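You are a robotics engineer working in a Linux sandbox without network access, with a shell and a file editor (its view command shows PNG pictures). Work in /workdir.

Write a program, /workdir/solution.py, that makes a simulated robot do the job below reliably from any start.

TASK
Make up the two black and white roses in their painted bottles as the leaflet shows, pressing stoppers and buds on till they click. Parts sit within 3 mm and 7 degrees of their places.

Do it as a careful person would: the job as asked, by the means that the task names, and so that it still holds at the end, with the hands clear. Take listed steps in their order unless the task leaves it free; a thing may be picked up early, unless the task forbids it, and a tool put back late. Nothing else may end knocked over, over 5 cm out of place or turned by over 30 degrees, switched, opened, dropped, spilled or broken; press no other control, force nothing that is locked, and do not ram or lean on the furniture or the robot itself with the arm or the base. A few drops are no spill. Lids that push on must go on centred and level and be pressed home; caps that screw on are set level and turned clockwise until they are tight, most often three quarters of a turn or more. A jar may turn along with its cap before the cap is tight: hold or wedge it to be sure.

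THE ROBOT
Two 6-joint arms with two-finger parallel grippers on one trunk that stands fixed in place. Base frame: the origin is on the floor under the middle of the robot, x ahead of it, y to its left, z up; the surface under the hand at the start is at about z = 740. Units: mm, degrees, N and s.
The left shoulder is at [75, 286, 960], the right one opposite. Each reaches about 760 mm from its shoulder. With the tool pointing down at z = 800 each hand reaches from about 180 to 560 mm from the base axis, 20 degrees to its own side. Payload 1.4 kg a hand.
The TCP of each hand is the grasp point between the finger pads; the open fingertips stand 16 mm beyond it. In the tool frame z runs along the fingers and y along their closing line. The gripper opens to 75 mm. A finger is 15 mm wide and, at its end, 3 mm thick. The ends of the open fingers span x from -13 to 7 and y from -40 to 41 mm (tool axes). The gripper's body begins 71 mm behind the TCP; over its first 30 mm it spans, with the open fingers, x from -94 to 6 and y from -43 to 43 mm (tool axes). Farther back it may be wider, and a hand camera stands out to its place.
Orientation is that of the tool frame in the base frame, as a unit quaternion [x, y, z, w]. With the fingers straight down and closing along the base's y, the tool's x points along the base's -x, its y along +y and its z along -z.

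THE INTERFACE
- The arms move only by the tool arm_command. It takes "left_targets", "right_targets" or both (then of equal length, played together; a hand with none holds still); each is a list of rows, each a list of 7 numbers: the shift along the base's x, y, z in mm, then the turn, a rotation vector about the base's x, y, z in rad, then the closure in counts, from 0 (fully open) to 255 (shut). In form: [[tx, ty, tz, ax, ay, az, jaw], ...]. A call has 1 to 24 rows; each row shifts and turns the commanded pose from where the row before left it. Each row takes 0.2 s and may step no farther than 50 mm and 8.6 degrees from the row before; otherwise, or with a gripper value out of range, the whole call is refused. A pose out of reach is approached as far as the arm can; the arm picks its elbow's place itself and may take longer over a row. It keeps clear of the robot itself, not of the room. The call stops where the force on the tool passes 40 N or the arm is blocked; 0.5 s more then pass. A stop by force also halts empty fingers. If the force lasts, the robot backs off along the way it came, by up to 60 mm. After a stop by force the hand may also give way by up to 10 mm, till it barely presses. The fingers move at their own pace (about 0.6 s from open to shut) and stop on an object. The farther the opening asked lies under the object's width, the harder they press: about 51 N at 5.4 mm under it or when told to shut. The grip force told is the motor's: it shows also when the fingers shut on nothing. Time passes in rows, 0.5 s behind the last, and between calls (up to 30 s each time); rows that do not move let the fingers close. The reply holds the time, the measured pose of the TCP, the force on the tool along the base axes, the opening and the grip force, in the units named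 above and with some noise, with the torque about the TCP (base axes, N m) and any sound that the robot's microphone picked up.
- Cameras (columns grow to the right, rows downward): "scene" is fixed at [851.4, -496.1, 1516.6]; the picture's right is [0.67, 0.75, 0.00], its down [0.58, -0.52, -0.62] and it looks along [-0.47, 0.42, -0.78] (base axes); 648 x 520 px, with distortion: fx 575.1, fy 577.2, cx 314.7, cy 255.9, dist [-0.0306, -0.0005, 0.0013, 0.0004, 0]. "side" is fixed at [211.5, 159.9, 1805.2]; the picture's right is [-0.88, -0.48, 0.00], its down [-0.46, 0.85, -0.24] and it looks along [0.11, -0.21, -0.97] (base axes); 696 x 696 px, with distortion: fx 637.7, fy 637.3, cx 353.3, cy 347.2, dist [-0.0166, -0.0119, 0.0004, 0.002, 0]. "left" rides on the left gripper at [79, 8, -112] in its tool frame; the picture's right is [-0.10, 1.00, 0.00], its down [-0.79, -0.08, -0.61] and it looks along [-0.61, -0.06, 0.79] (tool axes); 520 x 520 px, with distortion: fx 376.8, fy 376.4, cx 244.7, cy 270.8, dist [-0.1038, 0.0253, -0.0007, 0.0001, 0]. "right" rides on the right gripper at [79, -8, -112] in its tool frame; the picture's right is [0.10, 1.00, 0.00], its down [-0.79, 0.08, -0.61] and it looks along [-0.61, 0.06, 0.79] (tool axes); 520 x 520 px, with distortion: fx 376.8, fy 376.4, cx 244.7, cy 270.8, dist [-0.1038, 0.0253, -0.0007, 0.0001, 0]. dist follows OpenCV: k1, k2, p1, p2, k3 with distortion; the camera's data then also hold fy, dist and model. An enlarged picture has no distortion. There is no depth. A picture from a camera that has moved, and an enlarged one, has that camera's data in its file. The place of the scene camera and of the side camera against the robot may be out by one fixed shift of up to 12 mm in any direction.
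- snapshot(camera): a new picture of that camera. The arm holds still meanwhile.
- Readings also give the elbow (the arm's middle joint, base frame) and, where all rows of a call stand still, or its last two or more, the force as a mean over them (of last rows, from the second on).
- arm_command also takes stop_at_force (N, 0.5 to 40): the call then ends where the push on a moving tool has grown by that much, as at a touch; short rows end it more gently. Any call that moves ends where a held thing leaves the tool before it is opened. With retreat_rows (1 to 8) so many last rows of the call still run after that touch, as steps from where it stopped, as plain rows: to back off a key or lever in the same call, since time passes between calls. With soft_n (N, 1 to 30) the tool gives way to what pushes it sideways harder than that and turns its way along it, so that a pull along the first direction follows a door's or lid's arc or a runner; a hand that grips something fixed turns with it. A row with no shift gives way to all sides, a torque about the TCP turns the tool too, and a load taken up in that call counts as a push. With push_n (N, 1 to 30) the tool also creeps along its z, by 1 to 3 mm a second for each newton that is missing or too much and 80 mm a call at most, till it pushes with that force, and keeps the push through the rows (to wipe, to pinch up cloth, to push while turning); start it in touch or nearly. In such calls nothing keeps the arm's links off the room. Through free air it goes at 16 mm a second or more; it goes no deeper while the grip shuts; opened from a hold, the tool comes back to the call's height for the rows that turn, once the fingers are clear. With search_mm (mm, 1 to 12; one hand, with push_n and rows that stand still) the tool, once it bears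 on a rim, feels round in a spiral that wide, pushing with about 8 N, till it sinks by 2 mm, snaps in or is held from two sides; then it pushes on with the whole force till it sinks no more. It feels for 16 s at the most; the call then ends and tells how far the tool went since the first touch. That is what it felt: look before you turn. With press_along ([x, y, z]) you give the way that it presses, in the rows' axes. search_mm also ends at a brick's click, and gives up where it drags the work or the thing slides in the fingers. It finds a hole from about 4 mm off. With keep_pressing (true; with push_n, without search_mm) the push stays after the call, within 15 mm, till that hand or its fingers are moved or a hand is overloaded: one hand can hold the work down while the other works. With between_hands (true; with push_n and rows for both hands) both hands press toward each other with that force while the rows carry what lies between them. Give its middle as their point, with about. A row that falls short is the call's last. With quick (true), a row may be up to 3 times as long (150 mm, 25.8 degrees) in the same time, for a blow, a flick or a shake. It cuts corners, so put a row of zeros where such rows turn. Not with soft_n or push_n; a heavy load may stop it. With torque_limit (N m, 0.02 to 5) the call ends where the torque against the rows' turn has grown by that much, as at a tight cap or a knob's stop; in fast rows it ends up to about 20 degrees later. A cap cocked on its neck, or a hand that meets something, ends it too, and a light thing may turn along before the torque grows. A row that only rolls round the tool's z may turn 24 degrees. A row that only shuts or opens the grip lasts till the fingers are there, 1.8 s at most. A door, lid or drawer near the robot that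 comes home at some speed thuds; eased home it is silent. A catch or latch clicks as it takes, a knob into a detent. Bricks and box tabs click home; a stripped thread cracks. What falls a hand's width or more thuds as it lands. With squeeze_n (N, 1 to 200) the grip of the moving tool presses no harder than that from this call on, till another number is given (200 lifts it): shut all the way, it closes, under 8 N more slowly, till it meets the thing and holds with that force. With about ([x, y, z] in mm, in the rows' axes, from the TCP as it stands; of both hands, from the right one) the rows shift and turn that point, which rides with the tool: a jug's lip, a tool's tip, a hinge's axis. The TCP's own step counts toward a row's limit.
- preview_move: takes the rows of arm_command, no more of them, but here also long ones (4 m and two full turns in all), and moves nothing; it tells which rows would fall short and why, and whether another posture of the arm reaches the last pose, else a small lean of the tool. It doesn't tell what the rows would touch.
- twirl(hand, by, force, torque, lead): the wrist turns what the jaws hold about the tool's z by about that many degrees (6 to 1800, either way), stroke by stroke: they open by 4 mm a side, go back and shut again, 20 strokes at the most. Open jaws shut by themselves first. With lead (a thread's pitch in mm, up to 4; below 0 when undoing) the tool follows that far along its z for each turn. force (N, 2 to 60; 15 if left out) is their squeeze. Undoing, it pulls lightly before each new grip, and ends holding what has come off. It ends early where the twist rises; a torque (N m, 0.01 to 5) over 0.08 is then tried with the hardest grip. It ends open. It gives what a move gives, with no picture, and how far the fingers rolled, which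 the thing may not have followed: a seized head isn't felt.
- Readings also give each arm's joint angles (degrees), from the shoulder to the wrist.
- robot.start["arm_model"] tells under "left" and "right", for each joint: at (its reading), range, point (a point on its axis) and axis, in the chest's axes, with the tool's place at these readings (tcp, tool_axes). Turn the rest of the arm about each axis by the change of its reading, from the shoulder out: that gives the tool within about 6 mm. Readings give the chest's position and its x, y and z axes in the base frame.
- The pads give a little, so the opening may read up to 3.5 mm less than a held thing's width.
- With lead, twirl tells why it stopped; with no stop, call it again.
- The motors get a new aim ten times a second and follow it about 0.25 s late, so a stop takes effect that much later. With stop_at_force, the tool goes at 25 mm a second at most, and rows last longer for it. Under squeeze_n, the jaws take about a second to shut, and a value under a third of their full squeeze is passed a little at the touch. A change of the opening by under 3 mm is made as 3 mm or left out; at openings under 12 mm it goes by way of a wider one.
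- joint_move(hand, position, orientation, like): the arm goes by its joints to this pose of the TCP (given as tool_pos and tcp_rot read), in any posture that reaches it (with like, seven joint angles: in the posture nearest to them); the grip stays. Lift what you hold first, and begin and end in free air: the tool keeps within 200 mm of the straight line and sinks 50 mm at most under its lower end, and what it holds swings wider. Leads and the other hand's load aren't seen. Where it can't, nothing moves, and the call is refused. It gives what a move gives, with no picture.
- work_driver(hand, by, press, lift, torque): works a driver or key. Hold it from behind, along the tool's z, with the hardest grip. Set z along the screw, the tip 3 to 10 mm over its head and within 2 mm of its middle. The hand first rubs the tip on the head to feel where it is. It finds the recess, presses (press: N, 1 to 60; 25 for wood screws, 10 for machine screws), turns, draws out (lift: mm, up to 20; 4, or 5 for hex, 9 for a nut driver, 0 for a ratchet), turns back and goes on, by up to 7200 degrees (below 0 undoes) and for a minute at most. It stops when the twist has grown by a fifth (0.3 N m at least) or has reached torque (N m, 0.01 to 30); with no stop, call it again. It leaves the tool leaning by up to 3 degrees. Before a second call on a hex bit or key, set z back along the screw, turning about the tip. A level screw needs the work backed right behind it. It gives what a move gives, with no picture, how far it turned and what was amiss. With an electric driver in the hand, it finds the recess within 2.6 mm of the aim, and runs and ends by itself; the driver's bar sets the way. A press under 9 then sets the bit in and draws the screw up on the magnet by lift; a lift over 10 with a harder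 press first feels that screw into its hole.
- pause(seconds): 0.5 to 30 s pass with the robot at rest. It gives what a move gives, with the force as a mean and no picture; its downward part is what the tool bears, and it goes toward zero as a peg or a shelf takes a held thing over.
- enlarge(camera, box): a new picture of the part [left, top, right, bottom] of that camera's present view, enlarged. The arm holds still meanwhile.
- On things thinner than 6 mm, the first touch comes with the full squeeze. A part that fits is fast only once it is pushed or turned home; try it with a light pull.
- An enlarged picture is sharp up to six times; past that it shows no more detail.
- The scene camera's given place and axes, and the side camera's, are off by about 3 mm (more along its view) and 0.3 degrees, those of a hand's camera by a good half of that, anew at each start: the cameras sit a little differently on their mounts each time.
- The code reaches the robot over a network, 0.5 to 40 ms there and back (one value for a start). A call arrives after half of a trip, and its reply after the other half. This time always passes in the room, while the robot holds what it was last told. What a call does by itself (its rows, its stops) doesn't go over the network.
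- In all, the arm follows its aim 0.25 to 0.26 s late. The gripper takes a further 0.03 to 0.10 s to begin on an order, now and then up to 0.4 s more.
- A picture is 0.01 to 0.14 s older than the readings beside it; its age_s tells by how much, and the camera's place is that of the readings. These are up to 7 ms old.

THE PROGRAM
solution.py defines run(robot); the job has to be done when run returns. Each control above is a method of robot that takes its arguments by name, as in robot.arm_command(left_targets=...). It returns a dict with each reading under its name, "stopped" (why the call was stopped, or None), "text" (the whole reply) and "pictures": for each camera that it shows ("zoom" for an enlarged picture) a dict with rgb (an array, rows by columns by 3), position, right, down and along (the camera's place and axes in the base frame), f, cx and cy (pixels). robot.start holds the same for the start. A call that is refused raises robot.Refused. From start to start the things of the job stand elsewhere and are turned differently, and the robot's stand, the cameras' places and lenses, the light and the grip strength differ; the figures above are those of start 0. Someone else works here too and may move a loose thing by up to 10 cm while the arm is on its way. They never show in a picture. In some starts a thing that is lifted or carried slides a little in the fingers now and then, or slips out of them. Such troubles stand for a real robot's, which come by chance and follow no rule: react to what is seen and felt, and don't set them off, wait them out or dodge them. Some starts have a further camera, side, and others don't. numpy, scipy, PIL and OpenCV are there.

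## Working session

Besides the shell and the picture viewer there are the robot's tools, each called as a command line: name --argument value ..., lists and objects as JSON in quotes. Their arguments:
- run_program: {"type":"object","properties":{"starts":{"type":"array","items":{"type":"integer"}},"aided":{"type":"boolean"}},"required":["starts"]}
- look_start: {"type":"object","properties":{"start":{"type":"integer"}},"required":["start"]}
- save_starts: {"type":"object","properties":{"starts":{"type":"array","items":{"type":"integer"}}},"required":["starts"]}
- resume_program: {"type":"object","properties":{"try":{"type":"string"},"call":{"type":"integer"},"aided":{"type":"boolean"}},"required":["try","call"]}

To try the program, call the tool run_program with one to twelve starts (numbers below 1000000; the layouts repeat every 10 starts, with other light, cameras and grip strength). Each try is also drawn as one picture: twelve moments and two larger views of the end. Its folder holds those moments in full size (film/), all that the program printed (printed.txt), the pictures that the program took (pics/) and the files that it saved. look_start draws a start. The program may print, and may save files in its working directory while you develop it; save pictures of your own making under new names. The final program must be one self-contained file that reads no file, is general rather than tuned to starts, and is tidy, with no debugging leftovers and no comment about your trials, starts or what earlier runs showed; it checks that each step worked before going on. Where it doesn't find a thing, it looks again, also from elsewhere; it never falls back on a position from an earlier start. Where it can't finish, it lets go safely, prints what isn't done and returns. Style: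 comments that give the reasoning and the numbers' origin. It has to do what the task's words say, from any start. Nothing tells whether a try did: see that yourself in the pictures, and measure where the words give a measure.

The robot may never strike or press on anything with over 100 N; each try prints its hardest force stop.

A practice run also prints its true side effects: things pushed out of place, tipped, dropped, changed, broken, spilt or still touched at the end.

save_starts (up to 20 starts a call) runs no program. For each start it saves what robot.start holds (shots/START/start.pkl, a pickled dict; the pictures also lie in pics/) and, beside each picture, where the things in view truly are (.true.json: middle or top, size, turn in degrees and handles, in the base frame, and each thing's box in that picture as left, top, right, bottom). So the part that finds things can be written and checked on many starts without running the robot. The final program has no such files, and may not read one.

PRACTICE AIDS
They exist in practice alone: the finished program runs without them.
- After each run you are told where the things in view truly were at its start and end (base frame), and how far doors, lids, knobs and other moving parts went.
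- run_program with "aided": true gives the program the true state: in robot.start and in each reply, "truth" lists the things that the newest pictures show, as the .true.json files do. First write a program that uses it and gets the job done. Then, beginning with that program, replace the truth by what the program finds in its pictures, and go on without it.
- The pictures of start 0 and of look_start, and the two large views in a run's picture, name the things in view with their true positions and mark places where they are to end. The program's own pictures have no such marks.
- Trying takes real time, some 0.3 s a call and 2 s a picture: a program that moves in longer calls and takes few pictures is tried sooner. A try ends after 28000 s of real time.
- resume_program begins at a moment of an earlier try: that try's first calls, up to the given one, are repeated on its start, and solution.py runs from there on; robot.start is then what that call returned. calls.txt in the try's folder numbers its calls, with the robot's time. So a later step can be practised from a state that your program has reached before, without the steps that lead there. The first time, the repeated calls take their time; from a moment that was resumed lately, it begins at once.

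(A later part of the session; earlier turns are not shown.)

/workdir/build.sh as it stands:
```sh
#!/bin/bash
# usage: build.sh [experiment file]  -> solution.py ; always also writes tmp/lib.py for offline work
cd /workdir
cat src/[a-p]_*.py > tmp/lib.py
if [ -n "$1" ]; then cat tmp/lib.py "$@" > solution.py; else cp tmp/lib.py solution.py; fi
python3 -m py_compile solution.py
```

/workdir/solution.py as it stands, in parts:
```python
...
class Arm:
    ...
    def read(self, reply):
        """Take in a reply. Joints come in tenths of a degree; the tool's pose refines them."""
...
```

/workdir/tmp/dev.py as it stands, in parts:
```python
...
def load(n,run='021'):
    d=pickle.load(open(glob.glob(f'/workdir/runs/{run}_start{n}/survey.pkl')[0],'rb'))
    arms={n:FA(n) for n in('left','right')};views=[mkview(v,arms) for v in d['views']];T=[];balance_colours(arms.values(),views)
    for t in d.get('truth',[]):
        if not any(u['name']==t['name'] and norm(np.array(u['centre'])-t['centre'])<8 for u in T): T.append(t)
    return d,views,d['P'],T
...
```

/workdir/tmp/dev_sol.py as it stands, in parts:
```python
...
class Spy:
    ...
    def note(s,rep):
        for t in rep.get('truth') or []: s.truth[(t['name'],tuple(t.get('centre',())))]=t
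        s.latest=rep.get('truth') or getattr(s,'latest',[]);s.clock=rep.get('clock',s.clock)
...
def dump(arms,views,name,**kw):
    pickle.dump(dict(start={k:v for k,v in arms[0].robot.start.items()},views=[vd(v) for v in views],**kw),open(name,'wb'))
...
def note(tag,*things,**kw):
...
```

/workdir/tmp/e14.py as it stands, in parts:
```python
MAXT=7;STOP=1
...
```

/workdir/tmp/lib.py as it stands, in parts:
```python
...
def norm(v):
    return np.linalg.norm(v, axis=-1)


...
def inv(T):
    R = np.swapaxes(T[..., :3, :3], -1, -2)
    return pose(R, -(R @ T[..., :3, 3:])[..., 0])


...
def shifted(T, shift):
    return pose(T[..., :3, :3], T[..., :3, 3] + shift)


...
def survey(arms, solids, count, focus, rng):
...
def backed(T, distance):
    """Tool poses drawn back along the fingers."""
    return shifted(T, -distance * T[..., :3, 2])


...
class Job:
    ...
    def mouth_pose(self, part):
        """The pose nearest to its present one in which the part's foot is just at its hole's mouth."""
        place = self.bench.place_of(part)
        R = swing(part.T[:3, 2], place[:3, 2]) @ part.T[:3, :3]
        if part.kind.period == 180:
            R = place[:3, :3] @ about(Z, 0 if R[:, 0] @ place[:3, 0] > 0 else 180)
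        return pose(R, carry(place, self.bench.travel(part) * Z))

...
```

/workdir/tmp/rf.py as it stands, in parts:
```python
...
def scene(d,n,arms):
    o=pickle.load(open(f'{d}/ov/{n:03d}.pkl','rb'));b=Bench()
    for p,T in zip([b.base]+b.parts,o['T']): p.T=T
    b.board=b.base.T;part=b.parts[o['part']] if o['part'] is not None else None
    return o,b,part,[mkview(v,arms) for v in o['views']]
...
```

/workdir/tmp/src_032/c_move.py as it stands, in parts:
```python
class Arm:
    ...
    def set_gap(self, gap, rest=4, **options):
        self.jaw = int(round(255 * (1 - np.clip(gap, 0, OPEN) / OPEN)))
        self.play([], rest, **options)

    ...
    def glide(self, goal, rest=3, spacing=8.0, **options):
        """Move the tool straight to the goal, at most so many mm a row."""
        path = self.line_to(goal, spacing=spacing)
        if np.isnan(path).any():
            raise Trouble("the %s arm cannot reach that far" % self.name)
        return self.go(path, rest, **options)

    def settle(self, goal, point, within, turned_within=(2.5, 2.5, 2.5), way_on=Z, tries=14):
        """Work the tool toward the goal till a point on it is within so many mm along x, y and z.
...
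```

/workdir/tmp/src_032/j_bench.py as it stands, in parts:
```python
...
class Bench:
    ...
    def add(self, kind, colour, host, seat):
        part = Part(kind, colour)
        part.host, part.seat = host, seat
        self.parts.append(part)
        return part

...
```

```bash
cd /workdir && cat tmp/e11.py; echo ------; cat tmp/e12.py; echo ------; cat tmp/spy.py; sed -n 290,325p src/m_work.py; cat src/c_move.py | sed -n 1,140p
```

```text
RESUME=None;MAXT=9
_run=run;_init=Job.__init__
def _new(self,robot):
    if RESUME: self.__dict__.update(restore(RESUME).__dict__)
    else: _init(self,robot)
    JOB[0]=self
Job.__init__=_new
def run(robot):
    robot=SPY[0]=Spy(robot)
    try:
        _run(robot)
        print('calls',robot.calls,'clock',robot.clock)
    except BaseException as e:
        print(type(e).__name__,e,[f.name+str(f.lineno) for f in traceback.extract_tb(e.__traceback__)],robot.calls)
        tb=e.__traceback__
        while tb.tb_next: tb=tb.tb_next
        open('locals.txt','w').write('\n'.join('%s=%s'%(k,str(v)[:300]) for k,v in tb.tb_frame.f_locals.items()))
    pickle.dump(robot.log,open('calls.pkl','wb'))
------
# dev only: forced drops; stop after the first sprig
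_take=Job.take;_adv=Job.advance;DROPPED=set()
def take(self,part,plan):
    _take(self,part,plan);arm=plan.arm
    lay3=self.bench.parts[1].last_seen is not None and self.bench.base.middle[0]>455 and self.bench.base.middle[1]>20 and FAR[0]
    if part.kind is STEM and not lay3 and str(part) not in DROPPED:
        DROPPED.add(str(part));r=np.random.default_rng(int(abs(arm.q).sum()*100))
        arm.glide(shifted(arm.tool,np.r_[r.uniform(-45,10),r.uniform(-30,30),0]))
        h,arm.held=arm.held,None;arm.set_gap(25);arm.held=h;note('FORCED DROP',part);arm.set_gap(0,5)
FAR=[None]
def advance(self,part):
    if FAR[0] is None: FAR[0]=self.bench.parts[1].middle[0]>690
    if self.bench.parts[5 if FAR[0] else 4].done: raise KeyboardInterrupt('enough')
    _adv(self,part)
Job.take=take;Job.advance=advance;MAXT=14
------


import pickle,time
class Spy:
    def __init__(s,robot):
        s.r=robot;s.start=robot.start;s.Refused=robot.Refused;s.calls=0;s.truth={};s.log=[];s.clock=0
        s.note(robot.start)
    def note(s,rep):
        for t in rep.get('truth') or []: s.truth[(t['name'],tuple(t.get('centre',())))]=t
        s.latest=rep.get('truth') or getattr(s,'latest',[]);s.clock=rep.get('clock',s.clock)
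    def __getattr__(s,n):
        f=getattr(s.r,n)
        def g(**k):
            rep=f(**k);s.calls+=1;s.note(rep);s.log.append((n,k,{a:b for a,b in rep.items() if a!='pictures'}));return rep
        return g
def vd(v): return dict(rgb=v.rgb,K=v.K,T=v.T,arm=v.arm.name,q=v.q,screens=[s.corners for s in v.screens])
def dump(arms,views,name,**kw):
    pickle.dump(dict(start={k:v for k,v in arms[0].robot.start.items()},views=[vd(v) for v in views],**kw),open(name,'wb'))
import io,os,sys,traceback,copy
NOTES=[];SPY=[None];SHOTS=[0]
def overlay(view,bodies,others):
    im=(255*(view.rgb/255.)**.7).astype(np.uint8).copy()
    for b,c in zip(bodies,((255,0,0),(0,255,255),(255,255,0))):
        if b is None or b.T is None: continue
        P,_=b.outline(view,[o for o in others if o is not b and o is not None and o.T is not None],260)
        for x,y in view.project(P+getattr(view,'slips',{}).get(id(b.shape),0))[0]: cv2.circle(im,(int(x*16),int(y*16)),10,c,-1,16,4)
    return im
TR=[0]
def note(tag,*things,**kw):
    if tag=='slip':
        things[1].__dict__.setdefault('slips',{})[id(things[0].shape)]=things[2];return
    if tag=='survey':
        vs=kw.pop('views');P=kw.pop('points',None)
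        if SPY[0]:
            job=JOB[0];dump(job.arms,vs,'survey.pkl' if P is not None else 'survey%d.pkl'%SPY[0].calls,errs=[a.errors.values for a in job.arms],P=P,truth=list(SPY[0].truth.values()))
    if tag=='lump' and SPY[0]: return
    if tag=='attempt' and SPY[0]: checkpoint(JOB[0])
    if tag=='TROUBLE':
        TR[0]+=1
        if TR[0]>globals().get('MAXT',99): open('log.txt','a').write('%d TROUBLE %s\n'%(SPY[0].calls,kw));raise KeyboardInterrupt('too many troubles')
    bodies=kw.pop('bodies',None)
    views=[v for v in things if isinstance(v,View)];parts=[p for p in things if isinstance(p,Part)]
    s=SPY[0];line='%4d %6.1f %s %s '%(s.calls if s else 0,s.clock if s else 0,tag,' '.join(map(str,parts)))
    for k,v in kw.items():
        line+='%s=%s '%(k,v if isinstance(v,(str,bool,np.bool_)) or v is None else str(np.round(np.asarray(v,float),2 if k in('support','seen') else 1).tolist()).replace(' ',''))
    if views and s:
        os.makedirs('ov',exist_ok=True);SHOTS[0]+=1;line+='#%d'%SHOTS[0]
        b=bodies or parts[:1];rest=[p for p in JOB[0].bench.parts if p.done and p is not parts[0].host and all(p.shape is not c.shape for c in b)]
        ims=[cv2.resize(overlay(v,b,b+rest),(520,520)) for v in views]
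        cv2.imwrite('ov/%03d.jpg'%SHOTS[0],np.hstack(ims)[...,::-1])
        job=JOB[0]
        pickle.dump(dict(tag=tag,views=[vd(v) for v in views],part=job.bench.parts.index(parts[0]) if parts and parts[0] in job.bench.parts else None,
            T=[p.T for p in [job.bench.base]+job.bench.parts],tools=[a.tool for a in job.arms],bodies=[c.T for c in b],done=[p.done for p in job.bench.parts]),open('ov/%03d.pkl'%SHOTS[0],'wb'))
    if s: open('log.txt','a').write(line+'\n')
    else: print(line)
JOB=[None]
class Pk(pickle.Pickler):
    def persistent_id(s,o):
        if isinstance(o,Spy) or type(o).__name__=="Fake": return 'robot'
        if isinstance(o,type) and globals().get(o.__name__) is o: return 'G'+o.__name__
        if isinstance(o,(Kind,Shape)):
            for n,v in globals().items():
                if v is o: return 'G'+n
                if isinstance(v,Kind) and v.shape is o: return 'S'+n
        if isinstance(o,View): return 'none'
class Up(pickle.Unpickler):
    def persistent_load(s,p): return SPY[0] if p=='robot' else None if p=='none' else globals()[p[1:]] if p[0]=='G' else globals()[p[1:]].shape
def checkpoint(job):
    os.makedirs('ck',exist_ok=True);Pk(open('ck/%d.pkl'%SPY[0].calls,'wb')).dump((job,SPY[0].calls))
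def restore(path):
    job,calls=Up(open(path,'rb')).load();JOB[0]=job
    if SPY[0]: SPY[0].calls=calls
    return job
    # ---- putting in place ----

    def mouth_pose(self, part):
        """The pose nearest to its present one in which the part's foot is just at its hole's mouth."""
        place = self.bench.place_of(part)
        R = swing(part.T[:3, 2], place[:3, 2]) @ part.T[:3, :3]
        if part.kind.period == 180:
            R = place[:3, :3] @ about(Z, 0 if R[:, 0] @ place[:3, 0] > 0 else 180)
        return pose(R, carry(place, self.bench.travel(part) * Z))

    def seated_pose(self, part):
        return shifted(self.mouth_pose(part), -self.bench.travel(part) * part.host.T[:3, 2])

    def compare(self, part, views, spread, scales):
        """Fit a part and its host to the same views, allowing more and more error till their edges are met.

        The first view is the working hand's and the last the onlooker's. The host stays where it is
        known to be, so whatever it seems to have moved is an error of the arms. Returns the part's
        pose, corrections for the two arms, and which views show the part and which the host.
        """
        host = part.host
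        # The stem ends up hidden in the petals, but the last part on it tells where it is.
        things = [part, host] + [top for top in self.bench.parts if top.done and top.host is host and host.kind is STEM][-1:]
        own = loose(2, 0.3, 0.6) if host.kind is BASE else loose(2.5, 0.6, 0.01)
        tied = len(things) - 1
        fits = []
        for scale in scales:
            bodies = [Body(thing.shape, thing.T, thing.tint) for thing in things]
            for view in views:
                view.doubt = 0.15 if view is views[0] else 3 * scale
            hosts = np.kron(np.ones((tied, tied)), scale ** 2 * own) + np.kron(np.diag(range(tied)), loose(0.5, 1, 4))
            slips = fit(bodies, views, [scale ** 2 * spread, hosts], self.bench.screens(things),
                        reach=3 + 5 * scale, starts=14)
            supports, seen = np.array([(body.supports, body.seen) for body in bodies]).transpose(1, 0, 2)
            fits.append(((supports * np.minimum(seen, 0.2)).sum() * 0.9 ** len(fits), bodies, slips, supports, seen))
            if not ((supports < FOUND) & (seen > 0.1)).any():

class Arm:
    """One arm: what it was told, what it reads, and where it truly is."""

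    # A joint comes to rest this far behind its command (degrees), going down and going up. Friction
    # grows with the load: by the second table for each metre of lever that the hand's weight has.
    LAG = np.array([[0.50, 0.08, 0.62, 0.55, 0.56, 0.60], [0.53, 0.15, 0.14, 0.61, 0.62, 0.62]])
    LAG_GROWTH = np.array([[0, 3.4, 1.4, 5.1, 10.5, 6], [0, 2.5, 2.0, 3.0, 8, 5]])
    # A motor takes up its gear's play, and so reads this much too far, once its command leads by
    # about the second row's degrees. Both were measured by the shift of the hand's pictures.
    PLAY, PLAY_WIDTH = np.array([[0.17, 0.05, 0.04, 0.12, 0.12, 0.1], [0.13, 1.0, 0.8, 0.5, 0.5, 0.5]])
    # Degrees that each motor's loop gives to one N m (80 and 10 N m per radian), and that its gear adds.
    GIVE, FLEX = np.array([0.72] * 3 + [5.7] * 3), np.array([0.1] * 3 + [0.85] * 3)
    SLIP = np.array([0.15, 0.2, 0.4, 0.15, 0.06, 0.1])      # the scatter of one small step, degrees

    def __init__(self, robot, name):
        self.robot, self.name = robot, name
        self.side = 1 if name == "left" else -1
        self.ideal = Chain(self.side)
        model = robot.start["arm_model"][name]
        self.limits = np.array(model["range"], float)[REAL_JOINTS]
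        self.q = np.array(model["at"], float)[REAL_JOINTS]
        self.told, self.jaw = self.q.copy(), 0
        self.other, self.held, self.held_gap = None, None, 0.0
        self.pressing = self.clicked = False        # whether a click is awaited, and whether one was heard
        self.calls = 0                  # since its command was last set outright
        self.balance = np.ones(3)       # gains that take the colour cast out of its camera's pictures
        self.lens = robot.start["pictures"][name]
        self.given_mount = inv(self.ideal.forward(self.q)) @ camera_pose(self.lens)
        self.errors = Errors(self.side, self.given_mount)
        self.read(robot.start)

    def read(self, reply):
        """Take in a reply. Joints come in tenths of a degree; the tool's pose refines them."""
        coarse = np.array(reply[self.name + "_joint angles"], float)[REAL_JOINTS]
        tool = pose(Rotation.from_quat(reply[self.name + "_tcp_rot"]).as_matrix(), reply[self.name + "_tool_pos"])
        noise = np.array([0.1] * 3 + [0.04] * 3 + [0.03] * 6)
        rows = np.vstack([self.ideal.jacobian(coarse), np.eye(6)]) / noise[:, None]
        misfit = np.r_[step_to(self.ideal.forward(coarse), tool), np.zeros(6)] / noise
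        q = coarse + np.linalg.lstsq(rows, misfit, rcond=None)[0]
        self.q = q - self.PLAY * np.tanh((self.told - q) / self.PLAY_WIDTH)
        self.gap = reply[self.name + "_finger_gap"]
        self.grip = reply[self.name + "_finger_force"] #dev
        self.force = np.array(reply[self.name + "_contact_force"], float) #dev
        self.clicked |= any(sound in reply.get("text", "").partition("heard")[2] for sound in ("snap", "click"))

    @property
    def tool(self):
        return self.errors.tool(self.q)

    @property
    def parked(self):
        return np.abs(self.q - PARKED).max() < 4

    def trim(self, correction=None):
        """Move the arm's model so that it agrees with the pictures just here; with None, undo that."""
        chain = self.errors.chain
        chain.base = chain.home if correction is None else correction @ chain.base

    def play(self, path, rest=0, pace=1.0, **options):
        """Command the joints along a path, then stand still for so many rows. False if cut short."""
        joints = [self.told]
        for q in path:
            ends = self.ideal.forward(np.linspace(joints[-1], q, 9))
            steps = step_to(ends[:-1], ends[1:])
            # A row may step 50 mm and 8.6 degrees; stay well under both.
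            count = len(steps) * max(norm(steps[:, :3]).max() / 42, norm(steps[:, 3:]).max() / 7.5) / pace
            joints.extend(np.linspace(joints[-1], q, max(1, int(np.ceil(count))) + 1)[1:])
        joints = np.array(joints + [joints[-1]] * rest)
        poses = self.ideal.forward(joints)
        steps = step_to(poses[:-1], poses[1:])
        rows = [[*map(float, s[:3]), *map(float, np.radians(s[3:])), int(self.jaw)] for s in steps]
        for first in range(0, len(rows), 24):
            reply = self.robot.arm_command(**{self.name + "_targets": rows[first:first + 24]}, **options)
            self.told = joints[min(first + 24, len(rows))]
            self.read(reply)
            self.other.read(reply)          # an idle arm creeps toward its command
            self.calls += 1
            cut_short = reply["stopped"] or "out of reach" in reply["text"]
            if cut_short:
                note("cut short", why=str(reply["stopped"]), force=self.force)
                self.take_up()
                self.other.take_up()
            if self.held:
                self.mind_load()
            if cut_short:
                return False
        return True

    def mind_load(self):
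        part = self.held
        if self.pressing and self.clicked:
            raise Click
        if self.gap < max(0.2 * self.held_gap, 1.5):
            self.held, part.last_seen, part.T, part.grip = None, self.tool[:3, 3], None, None
            raise Trouble("the %s slipped out of the fingers" % part)
        if self.gap < 0.75 * self.held_gap - 1:
            self.held_gap = self.gap
            raise Trouble("the %s slid in the fingers to where it is thinner" % part)

    def take_up(self):
        """Set the command outright to where the arm is. A call that ends early leaves that of both
        arms somewhere unknown, and over many small steps it strays by some thousandths of a degree each."""
        self.told, self.calls = self.centred(), 0
        T = self.ideal.forward(self.told)
        try:
            self.read(self.robot.joint_move(hand=self.name, position=T[:3, 3].tolist(),
                                            orientation=Rotation.from_matrix(T[:3, :3]).as_quat().tolist(),
                                            like=np.insert(self.told, 2, 0).tolist()))
        except self.robot.Refused:
            pass

    def set_gap(self, gap, rest=4, **options):
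        self.jaw = int(round(255 * (1 - np.clip(gap, 0, OPEN) / OPEN)))
        self.play([], rest, **options)

    def lags(self, q):
        """How far each joint stays behind its command. It also sags under a part, which the controller ignores."""
        T, points, axes = self.ideal.frames(q)
        hand, part = ((np.cross(carry(T, [spot]) - points, Z) * axes).sum(-1)[..., None, :] / 1000
                      for spot in (Errors.HAND_MIDDLE, 0 * Z))
        weight = self.held.kind.weight if self.held else 0
        return self.LAG + self.LAG_GROWTH * np.abs(hand) + [[-1], [1]] * self.GIVE * weight * part

    def centred(self):
        """The command that leaves every joint in the middle of its friction band."""
        down, up = self.lags(self.q)
        return self.q + (up - down) / 2

    def relax(self, rest=1):
        """Take the load off whatever the tool bears on, and keep the joints from creeping."""
        self.play(np.linspace(self.told, self.centred(), 3)[1:], rest)

    def effect(self, point):
        """How a point on the tool shifts and turns with each joint."""
        return self.errors.chain.jacobian(self.q + self.errors.bend(self.q), point)

    def go(self, path, rest=4, **options):
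        """Run along the waypoints, each commanded far enough ahead, and come to rest at the last."""
        path = np.array(path)
```

```bash
cd /workdir && python3 - <<'E'
import pickle,json,glob
for s in range(20):
    f=sorted(glob.glob(f'shots/{s}/pics/*scene.true.json'))
    t=json.load(open(f[0]))
    t=t if isinstance(t,list) else t.get('things',t)
    b=[x for x in t if 'base' in x['name']]
    print(s,[(x['name'],x.get('centre') or x.get('middle')) for x in b])
E
cat src/h_kit.py | sed -n 60,189p
```

```text
0 []
1 []
2 []
3 []
4 []
5 []
6 []
7 []
8 []
9 []
10 []
11 []
12 []
13 []
14 []
15 []
16 []
17 []
18 []
19 []
        self.bite, self.sides, self.hull, self.cost, self.secure = bite, sides, hull, cost, secure

    def grasps(self, rng, count, anyhow):
        """Random poses of the tool in the part's frame, and a cost for each. To be moved only, it may be taken
        anyhow: at any pitch, by the very tips, off the pads' middle, and so askew that it turns as they shut."""
        least, best, greatest = self.pitches
        pitch = rng.uniform(*((-180, 180) if anyhow else (least, greatest)), count)
        skew = rng.normal(size=(count, 3)) * 7 * anyhow * rng.integers(2, size=(count, 1))
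        bite = self.bite - (self.bite - self.secure * (not anyhow)) * rng.uniform(-1, 1, count).clip(0)
        R = turn(skew) @ about(Z, self.sides[0] + self.sides[1] * rng.integers(360, size=count)) @ about(Y, pitch) @ FLIP
        places = np.outer(rng.uniform(*self.heights, count), Z) - (TIP - bite)[:, None] * R[..., 2]
        places += anyhow * rng.choice([-2.5, 0, 0, 2.5], (count, 1)) * R[..., 0]
        costs = self.cost + 12 * (1 - bite / self.bite) + 20 * (self.secure - bite).clip(0)
        return pose(R, places), costs + (norm(skew) if anyhow else 0.4 * np.abs(pitch - best))

    def is_shaky(self, grip, gap):
        """Whether a tapering part, at that pose between fingers so far apart, is only just held or has twisted.
        The pads' give and the hollows between petals take up to an eighth off the width."""
        spots = carry(grip, np.outer(np.linspace(*self.heights, 9), Z))
        bite = (TIP - spots[np.abs(spots[:, 0]) < FINGER_FRONT + 1, 2]).max(initial=0)
        return self.secure > 0 and (bite < self.secure - 0.8 or gap < 0.86 * self.width)


class Kind:
    """What all parts of one sort have in common.

    hulls: convex solids round it.  period: after how many degrees it looks the same.
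    squeeze: the grip (N) that it is held with.  rise: how much it adds to the stack on the stem.
    ledges: at what depths it can catch on its way in, and how far off centre it may be there.
    weight: in N, as the sag of the joints shows it; only that of the bottles matters.
    """

    def __init__(self, name, shape, hulls, holds, period=0, squeeze=12, rise=0, ledges=((0, 1.6),), weight=0):
        self.name, self.shape, self.hulls, self.holds = name, shape, hulls, holds
        self.period, self.squeeze, self.rise, self.ledges, self.weight = period, squeeze, rise, ledges, weight
        self.length = shape.vertices[:, 2].max()
        self.end_over_end = pose(about(X, 180), self.length * Z)
        wrap = ConvexHull(shape.vertices)
        self.rim = shape.vertices[wrap.vertices]
        # It can rest on each facet of its wrapping that has its centre of gravity over it.
        centre = np.average(shape.triangles.mean(1), 0, shape.areas)
        downs, offsets = wrap.equations[:, :3], wrap.equations[:, 3]
        feet = centre - (downs @ centre + offsets)[:, None] * downs
        self.rests = downs[((feet @ downs.T + offsets).max(1) < 0.02) & (downs[:, 2] < 0.5)]
        # On the edge of its top it falls over toward its foot, if it leans only half as far as would balance it.
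        self.topples = unit(ring(np.ptp(self.rim[:, 0]), self.length - centre[2], 20))
        # A few dozen points, well spread over its skin, stand for it when it is carried.
        start, end = shape.vertices[shape.ends.T]
        points = np.vstack([start + share * (end - start) for share in (0, 0.3, 0.7)])
        self.skin = points[:1]
        while len(self.skin) < 36:
            self.skin = np.vstack([self.skin, points[norm(points[:, None] - self.skin).min(1).argmax()]])

    def apart(self, R, other):
        """By how many degrees orientations differ, as far as that shows in the outline."""
        tilt = angle(R[..., 2], other[:, 2])
        return np.maximum(tilt, 90 - np.abs(angle(R[..., 0], other[:, 0]) - 90)) if self.period == 180 else tilt


def bottle(shoulder, top, heights):
    wall = [(21.3, 0), (22.8, 2), *shoulder, (11.5, top - 6), (12.3, top - 5), (12.3, top)]
    shape = Shape(lathe([(0, 0), *wall, (9.05, top), (9.05, top - 25), (0, top - 25)], 24))
    hulls = [turned([(22.8, 0), *shoulder[:-1]]), turned([(11.5, top - 22), (11.5, top)])]
    return Kind("bottle", shape, hulls, [Hold(45.4, heights, (-80, -25, 35), 12)], squeeze=40,
                ledges=((0, 1.8), (5, 0.4)), weight=top / 110)


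def cup(name, petals, radius, height):
    hull = turned([(6.6, 0), (0.7 * radius, 0.25 * height), (radius, 0.8 * height), (radius, height)])
    hold = Hold(2 * radius - 1, (height - 4.5, height - 3), (-65, -20, 35), 5, (0, 18 if petals % 2 else 6), secure=2.5)
    return Kind(name, cup_shape(petals, radius, height), [hull], [hold], 360 // petals, squeeze=7, rise=6)


BORE, CORK, CAP_TOP, ROD_TOP, BUD_BORE = 3.55, 14.0, 26.0, 115.2, 10.0
BASE_HEIGHT, SOCKET_DEPTH, SLOT_DEPTH = 28.0, 16.0, 15.0
SOCKETS, SLOT = [(8, 52), (8, -52)], (-33, 0)

BASE = Kind("base", Shape(block(90, 190, 0, BASE_HEIGHT),
                          loops=[block(4.6, 51, 0, BASE_HEIGHT, SLOT[0])[2],
                                 *(ring(23.2, BASE_HEIGHT, 24, middle) for middle in SOCKETS)]),
            [box((-45, 45), (-95, 95), (0, BASE_HEIGHT))], [], 180)
PLATE = Kind("name plate", Shape(block(3.8, 50, 0, 40)), [box((-2, 2), (-25, 25), (0, 40))],
             [Hold(50, (29, 32), (-60, -25, 20), 6, (0, 180)), Hold(3.8, (32, 34), (-45, -25, 20), 9, (90, 180), cost=15)],
             180, squeeze=20, ledges=((0, 0.4),))
TALL_BOTTLE = bottle([(22.8, 65), (20.8, 73), (16.7, 81), (12.7, 89), (11.5, 97)], 114.8, (42, 58))
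SHORT_BOTTLE = bottle([(22.8, 48.4), (22.5, 56.4), (18.5, 64.4), (13.2, 72.4), (11.55, 80.4)], 94.8, (36, 48))
STEM = Kind("stopper stem",
            Shape(lathe([(0, 0), (6.45, 0), (7.95, 2.7), (7.95, CORK), (12.3, CORK), (12.3, CAP_TOP - 0.8),
                         (11.5, CAP_TOP), (2.95, CAP_TOP), (2.95, ROD_TOP - 1.8), (1.9, ROD_TOP), (0, ROD_TOP)])),
            [turned([(12.3, CORK), (12.3, CAP_TOP)]), turned([(3, CAP_TOP), (3, ROD_TOP)], count=6)],
            [Hold(5.9, (38, 46), (-68, -20, -8), hull=1), Hold(24.6, (21, 22), (-60, -45, 30), 4, cost=25)], squeeze=30)
CAP = Kind("cap of a stem", Shape(lathe([(0, CORK), (12.3, CORK), (12.3, CAP_TOP), (0, CAP_TOP)])), [], [])
SPRIG = Kind("leaf sprig", Shape(tube(6.6, 20), *leaf_blades()),
             [turned([(6.6, 0), (6.6, 20)], count=8), *(Solid(blade.reshape(-1, 3)) for blade in leaf_blades())],
             [Hold(13.2, (14.5, 16.5), (-55, -28, 20)), Hold(13.2, (17, 21), (-55, -28, 20), cost=25)], 180, rise=20)
SLEEVE = Kind("sleeve", Shape(tube(6.25, 28)), [turned([(6.25, 0), (6.25, 28)], count=8)],
              [Hold(12.5, (17, 21), (-65, -25, 35)), Hold(12.5, (6, 17), (-65, -25, 35), cost=25)], rise=28)
CALYX = Kind("calyx", Shape(lathe([(BORE, 0), (6.57, 0), (7.9, 2.8), (11.6, 8), (11.6, 10), (BORE, 10)], 10)),
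             [turned([(6.6, 0), (11.6, 8), (11.6, 10)], count=10)],
             [Hold(22.1, (8.5, 9.5), (-65, -15, 35), 4, (0, 36), secure=2.5),
              Hold(21, (4, 7), (-65, -15, 35), 3, (0, 36), cost=90, secure=1)], 36, rise=10)
LARGE_CUP = cup("large cup", 5, 28.25, 27)
MEDIUM_CUP = cup("medium cup", 5, 21.85, 27)
SMALL_CUP = cup("small cup", 4, 15.4, 24.6)
BUD = Kind("bud", Shape(lathe([(3.5, BUD_BORE), (3.5, 0.9), (4.4, 0), (6.2, 0), (8.4, 7.6), (8.55, 26),
                               (6.6, 30.8), (5, 30.8), (5, 31.8), (0, 31.8), (0, BUD_BORE)])),
           [turned([(6.2, 0), (8.5, 7.6), (8.5, 26), (6, 31.8)], count=8)],
           [Hold(17, (23, 26.5), (-70, -25, 35), 4, secure=2), Hold(17, (9, 23), (-70, -25, 35), cost=25, secure=2)],
           squeeze=15)
PRESSED = (STEM, BUD)


class Part(Body):
    """One thing of the job. T is None till it has been found."""

    shaky_grips = 0         # how often it was put down again for being only just held

    def __init__(self, kind, colour, T=None):
        super().__init__(kind.shape, T, None if kind in (BASE, STEM, TALL_BOTTLE, SHORT_BOTTLE) else colour)
        self.kind, self.colour = kind, colour
        self.grip = None            # its pose in the tool's frame while it is held
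        self.host, self.seat = None, None       # what it goes on, and its pose there
        self.done = False
        self.last_seen = np.array([425, 0, 760])

    def __str__(self):
        return self.colour + " " + self.kind.name

    def solids(self):
        return [hull.at(self.T) for hull in self.kind.hulls]
```

```bash
cd /workdir && ls shots/0 shots/0/pics; python3 - <<'E'
import pickle,json,glob
for s in range(20):
    d=pickle.load(open(f'shots/{s}/start.pkl','rb'))
    f=sorted(glob.glob(f'shots/{s}/**/*.true.json',recursive=True))
    t=json.load(open([x for x in f if 'scene' in x][0]))
    if s==0: print(type(t), (t[0] if isinstance(t,list) else list(t)[:5]))
    t=t if isinstance(t,list) else t.get('things',t)
    print(s,[(x['name'],x.get('centre') or x.get('middle')) for x in t if 'marble' in x['name'] or 'plate' in x['name']][:2], d['left_tool_pos'])
E
```

```text
shots/0:
pics
start.pkl

shots/0/pics:
000_left.json
000_left.png
000_left.true.json
000_right.json
000_right.png
000_right.true.json
000_scene.json
000_scene.png
000_scene.true.json
000_side.json
000_side.png
000_side.true.json
<class 'dict'> ['time_s', 'things']
0 [('name plate', [545.0, -5.0, 772.0])] [263.2, 66.4, 994.2]
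1 [('name plate', [545.0, -5.0, 772.0])] [288.2, 417.1, 970.8]
2 [('name plate', [545.0, -5.0, 772.0])] [319.7, 100.4, 972.9]
3 [('name plate', [595.0, 45.0, 772.0])] [313.6, 116.3, 972.5]
4 [('name plate', [545.0, -55.0, 772.0])] [286.3, 424.5, 972.4]
5 [('name plate', [595.0, 45.0, 772.0])] [272.4, 455.8, 968.9]
6 [('name plate', [545.0, -5.0, 772.0])] [270.4, 450.8, 968.9]
7 [('name plate', [545.0, -55.0, 772.0])] [295.2, 403.5, 971.0]
8 [('name plate', [545.0, 45.0, 772.0])] [304.0, 138.6, 972.1]
9 [('name plate', [595.0, -55.0, 772.0])] [294.2, 408.6, 969.3]
10 [('name plate', [545.0, -5.0, 772.0])] [319.1, 93.8, 974.3]
11 [('name plate', [545.0, -5.0, 772.0])] [289.8, 418.4, 970.0]
12 [('name plate', [545.0, -5.0, 772.0])] [279.2, 430.2, 967.9]
13 [('name plate', [595.0, 45.0, 772.0])] [266.8, 461.4, 969.0]
14 [('name plate', [545.0, -55.0, 772.0])] [290.0, 426.3, 1030.3]
15 [('name plate', [595.0, 45.0, 772.0])] [315.7, 103.3, 973.3]
16 [('name plate', [545.0, -5.0, 772.0])] [269.4, 449.2, 967.8]
17 [('name plate', [545.0, -55.0, 772.0])] [296.5, 404.7, 971.3]
18 [('name plate', [545.0, 45.0, 772.0])] [301.4, 138.8, 972.9]
19 [('name plate', [595.0, -55.0, 772.0])] [293.8, 408.3, 969.8]
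```

```bash
cd /workdir && python3 - <<'E'
import pickle,json,glob
import numpy as np
sig={}
for s in range(20):
    P=[]
    for f in glob.glob(f'shots/{s}/pics/*.true.json'):
        P+=[(x['name'],tuple(x.get('centre') or x.get('middle'))) for x in json.load(open(f))['things']]
    sig[s]=sorted(set(P))
print([n for n,_ in sig[0]])
def d(a,b):
    return np.mean([min([np.linalg.norm(np.subtract(p,q)) for m,q in b if m==n],default=30) for n,p in a])
for s in range(10,20): print(s,[round(d(sig[s],sig[k])) for k in range(10)])
pickle.dump([sig[k] for k in range(10)],open('tmp/sig.pkl','wb'))
E
```

```text
['bud bottle', 'bud bottle', 'calyx', 'calyx', 'large petal cup', 'large petal cup', 'leaf sprig', 'leaf sprig', 'medium petal cup', 'medium petal cup', 'name plate', 'small petal cup', 'small petal cup', 'stem sleeve', 'stem sleeve', 'stopper stem']
10 [0, 136, 133, 157, 155, 178, 137, 130, 133, 156]
11 [135, 0, 174, 175, 143, 152, 131, 140, 154, 119]
12 [124, 171, 0, 161, 164, 171, 110, 145, 141, 148]
13 [153, 168, 155, 0, 170, 162, 161, 151, 140, 170]
14 [154, 147, 163, 163, 0, 163, 169, 137, 175, 134]
15 [177, 149, 172, 162, 163, 0, 169, 171, 150, 173]
16 [137, 131, 114, 162, 167, 170, 0, 125, 132, 126]
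17 [130, 142, 149, 138, 143, 159, 125, 0, 158, 132]
18 [140, 154, 140, 148, 177, 150, 132, 159, 0, 181]
19 [158, 128, 153, 170, 136, 173, 128, 131, 185, 0]
```

```bash
cd /workdir && python3 - <<'E'
import pickle
sig=pickle.load(open('tmp/sig.pkl','rb'))
S=[[(n,[round(v) for v in p]) for n,p in s if 'cup' in n or n=='calyx'] for s in sig]
src='''
# dev only: forced drops over the stem
SIG=%r
FAULTS={0:{'white large cup':7,'white bud':6},1:{'black medium cup':9,'black small cup':3},2:{'white small cup':8,'black bud':0},
        4:{'calyx':12,'white bud':9},5:{'black bud':5,'white medium cup':0},6:{'sleeve':3,'calyx':6},7:{'black large cup':14,'black bud':14},9:{'sprig':4,'white small cup':16}}
LAY=[None];DROPPED=set();_hover=Job.hover
def layout():
    b=[(t['name'],t['centre']) for t in SPY[0].start['truth'] if 'centre' in t]
    return int(np.argmin([np.mean([min([norm(np.subtract(p,q)) for m,q in b if m==n],default=100) for n,p in a]) for a in SIG]))
def hover(self,arm,part,plan):
    _hover(self,arm,part,plan)
    if LAY[0] is None: LAY[0]=layout();note('layout',n=LAY[0])
    for key,off in FAULTS.get(LAY[0],{}).items():
        if key in str(part) and key not in DROPPED:
            DROPPED.add(key);r=np.random.default_rng(int(abs(arm.q).sum()*100));a=r.uniform(0,6.28)
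            arm.settle(shifted(self.mouth_pose(part),np.array([off*np.cos(a),off*np.sin(a),5]))@inv(part.grip),part.grip[:3,3],(1,1,2),tries=5)
            h,arm.held=arm.held,None;arm.set_gap(arm.held_gap+9);note('FORCED DROP',part,off=off)
            arm.glide(backed(arm.tool,25));arm.held=h;arm.set_gap(0,5)
Job.hover=hover;MAXT=12
'''%S
open('tmp/e15.py','w').write(src)
E
cat src/j_bench.py | sed -n 1,85p; grep -n "def settle" -A25 src/c_move.py; python3 - <<'E'
import pickle
d=pickle.load(open('/workdir/runs/031_start150/survey.pkl','rb'))
print(d['start']['truth'][:3])
E
```

```text
# --------------------------------------------------------------------------------------
# The bench: the furniture and the parts.
# --------------------------------------------------------------------------------------

TABLE_TOP, BOARD_TOP = 740.0, 749.0
TABLE = box((200, 1300), (-900, 900), (600, TABLE_TOP))
# What has not been looked at counts as solid. On their way the arms also keep above the height of
# the small parts, since these may have been moved.
BEYOND = [box((200, 1300), (490, 900), (0, 875)), box((200, 1300), (-900, -490), (0, 875)),
          box((790, 1300), (-900, 900), (0, 1010))]
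LOW_GROUND = box((200, 1300), (-900, 900), (600, BOARD_TOP + 28))
# The board and what is fixed on it, as measured in pictures from where the marble base first stands.
BOARD = box((-140, 160), (-360, 360), (-30, 0))
PEGS = [(x, side * y) for side in (1, -1)
        for x, y in ((5, 160), (-86, 160), (5, 240), (-86, 240), (96, 320), (5, 320), (-86, 320))]
HOLDERS = {(PLATE, "black"): (120, 0, 3), (STEM, "black"): (100, 240, 3), (STEM, "white"): (100, -240, 3)}
BLOCKS = [box((108, 132), (-35, 35), (0, 17.7)), *(box((83, 117), (y - 17, y + 17), (0, 14.4)) for y in (240, -240))]
FITTINGS = [BOARD, *BLOCKS, *(turned([(4, 0), (4, 12)], peg, 6) for peg in PEGS)]


class Bench:
    def __init__(self):
        self.base = Part(BASE, "white")
        self.board = None           # the frame of the FITTINGS
        self.leaflet, self.clutter = UNSEEN[1], []
        self.parts = []             # in the leaflet's order
        self.add(PLATE, "black", self.base, pose(p=[*SLOT, BASE_HEIGHT - SLOT_DEPTH]))
        bottles = [self.add(kind, colour, self.base, pose(p=[*socket, BASE_HEIGHT - SOCKET_DEPTH]))
                   for kind, colour, socket in zip((TALL_BOTTLE, SHORT_BOTTLE), ("pink", "blue"), SOCKETS)]
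        stems = [self.add(STEM, colour, host, pose(p=(host.kind.length - CORK) * Z))
                 for colour, host in zip(("black", "white"), bottles)]
        height = CAP_TOP
        for kind, *colours in ((SPRIG, "green", "green"), (SLEEVE, "green", "green"), (CALYX, "green", "green"),
                               (LARGE_CUP, "white", "black"), (MEDIUM_CUP, "black", "white"),
                               (SMALL_CUP, "white", "black"), (BUD, "black", "white")):
            for colour, stem in zip(colours, stems):
                self.add(kind, colour, stem, pose(about(Z, 90), (ROD_TOP - BUD_BORE if kind is BUD else height) * Z))
            height += kind.rise

    def add(self, kind, colour, host, seat):
        part = Part(kind, colour)
        part.host, part.seat = host, seat
        self.parts.append(part)
        return part

    def standing(self, without=()):
        """All parts whose place is known and that no hand holds."""
        return [part for part in [self.base, *self.parts]
                if part.T is not None and part.grip is None and part not in without]

    def screens(self, without=()):
        """What may hide a part from a camera."""
        return self.standing(without) + [block.at(self.board) for block in BLOCKS]

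    def solids(self, without=()):
        return [TABLE, *BEYOND, self.leaflet, *self.clutter, *(solid.at(self.board) for solid in FITTINGS),
                *(solid for part in self.standing(without) for solid in part.solids())]

    def place_of(self, part):
        """The pose that a part is to have: along its host's axis, and turned as the base is."""
        host = part.host.T
        return pose(swing(self.base.T[:3, 2], host[:3, 2]) @ self.base.T[:3, :3], host[:3, 3]) @ part.seat

    def when_due(self, part):
        """The bench as it will stand when a part's turn has come, and that part on it."""
        later, number = Bench(), self.parts.index(part)
        later.base.T, later.board, later.leaflet, later.clutter = self.base.T, self.board, self.leaflet, self.clutter
        for n, (own, twin) in enumerate(zip(self.parts, later.parts)):
            twin.T = later.place_of(twin) if n < number and not own.done else own.T
        return later, later.parts[number]

    def neighbour(self, part):
        """The loose part that lies nearest to it, if that is near enough to be in a hand's way."""
        gaps = {other: clearance(other.solids(), carry(part.T, part.kind.skin)[None], 0.0, 80.0)[0]
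                for other in self.standing([part]) if not other.done and other.kind not in (BASE, PLATE, STEM)}
        return min((other for other in gaps if gaps[other] < 70), key=gaps.get, default=None)

    def is_due(self, part):
        return all(other.done for other in self.parts[:self.parts.index(part)])

    def travel(self, part):
        """How far it goes from the mouth of its hole, or the tip of the stem, to its place."""
        return part.host.kind.length - part.seat[2, 3]
159:    def settle(self, goal, point, within, turned_within=(2.5, 2.5, 2.5), way_on=Z, tries=14):
160-        """Work the tool toward the goal till a point on it is within so many mm along x, y and z.
161-
162-        The joints stick and slip, so small steps are made by short pulses of the command, and the
163-        friction that each joint meets here is learnt on the way. The wrist steps most finely and
164-        makes up for the rest. A miss along way_on counts as a miss in height only.
165-        """
166-        scale = np.diag(1 / np.r_[np.ones(3) * within, turned_within])
167-        scale[:2, 2] = -scale[:2, :2] @ way_on[:2] / way_on[2]
168-        if self.calls > 60:
169-            self.take_up()
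170-        middle, usual = self.centred(), self.lags(self.q).mean(0)
171-        band = np.tile(usual, (2, 1))
172-        choices = np.array(list(itertools.product((0, 1), repeat=6)))[1:]
173-        luck = np.random.default_rng(0).normal(size=(100, 1, 6))
174-        for _ in range(tries):
175-            tool, start = self.tool, self.q
176-            miss = scale @ np.r_[carry(goal, point) - carry(tool, point), step_to(tool, goal)[3:]]
177-            if max(norm(miss[:2]), np.abs(miss[2:]).max()) < 1:
178-                return True
179-            # Among all sets of joints, move the one that is likeliest to end within the bounds.
180-            weight = np.array([1, 1, 1, 1.6, 1.6, 1.6])
181-            effect, miss = scale @ self.effect(carry(tool, point)) * weight[:, None], miss * weight
182-            steps = np.linalg.pinv(effect * choices[:, None]) @ miss * choices
183-            made = steps + luck * (self.SLIP + 0.1 * np.abs(steps)) * choices
184-            left = miss - made @ effect.T
[{'name': 'bud bottle', 'centre': [638.0, 108.0, 792.0], 'size': [45.0, 45.0, 115.0], 'yaw': 115.0, 'tilt': 51, 'foot_top_z': [731.0, 852.0]}, {'name': 'leaf sprig', 'centre': [563.0, 183.0, 763.0], 'size': [75.0, 20.0, 29.0], 'yaw': -6.0, 'tilt': 0, 'foot_top_z': [749.0, 778.0]}, {'name': 'stem sleeve', 'centre': [609.0, -130.0, 754.0], 'size': [12.0, 12.0, 28.0], 'yaw': -140.0, 'tilt': 0, 'foot_top_z': [740.0, 768.0]}]
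```

```bash
cd /workdir && cat tmp/e11.py tmp/e15.py > tmp/e16.py && ./build.sh tmp/spy.py tmp/e16.py && python3 - <<'E'
import pickle,sys
g={'__name__':'x'}
exec(open('/workdir/solution.py').read(),g)
class S: pass
for s in (150,153,158,154,157):
    o=S();o.start=pickle.load(open(f'/workdir/runs/031_start{s}/survey.pkl','rb'))['start'];g['SPY'][0]=o
    print(s,g['layout']())
print([str(p) for p in g['Bench']().parts])
E
```

```text
150 0
153 3
158 8
154 4
157 7
['black name plate', 'pink bottle', 'blue bottle', 'black stopper stem', 'white stopper stem', 'green leaf sprig', 'green leaf sprig', 'green sleeve', 'green sleeve', 'green calyx', 'green calyx', 'white large cup', 'black large cup', 'black medium cup', 'white medium cup', 'white small cup', 'black small cup', 'black bud', 'white bud']
```

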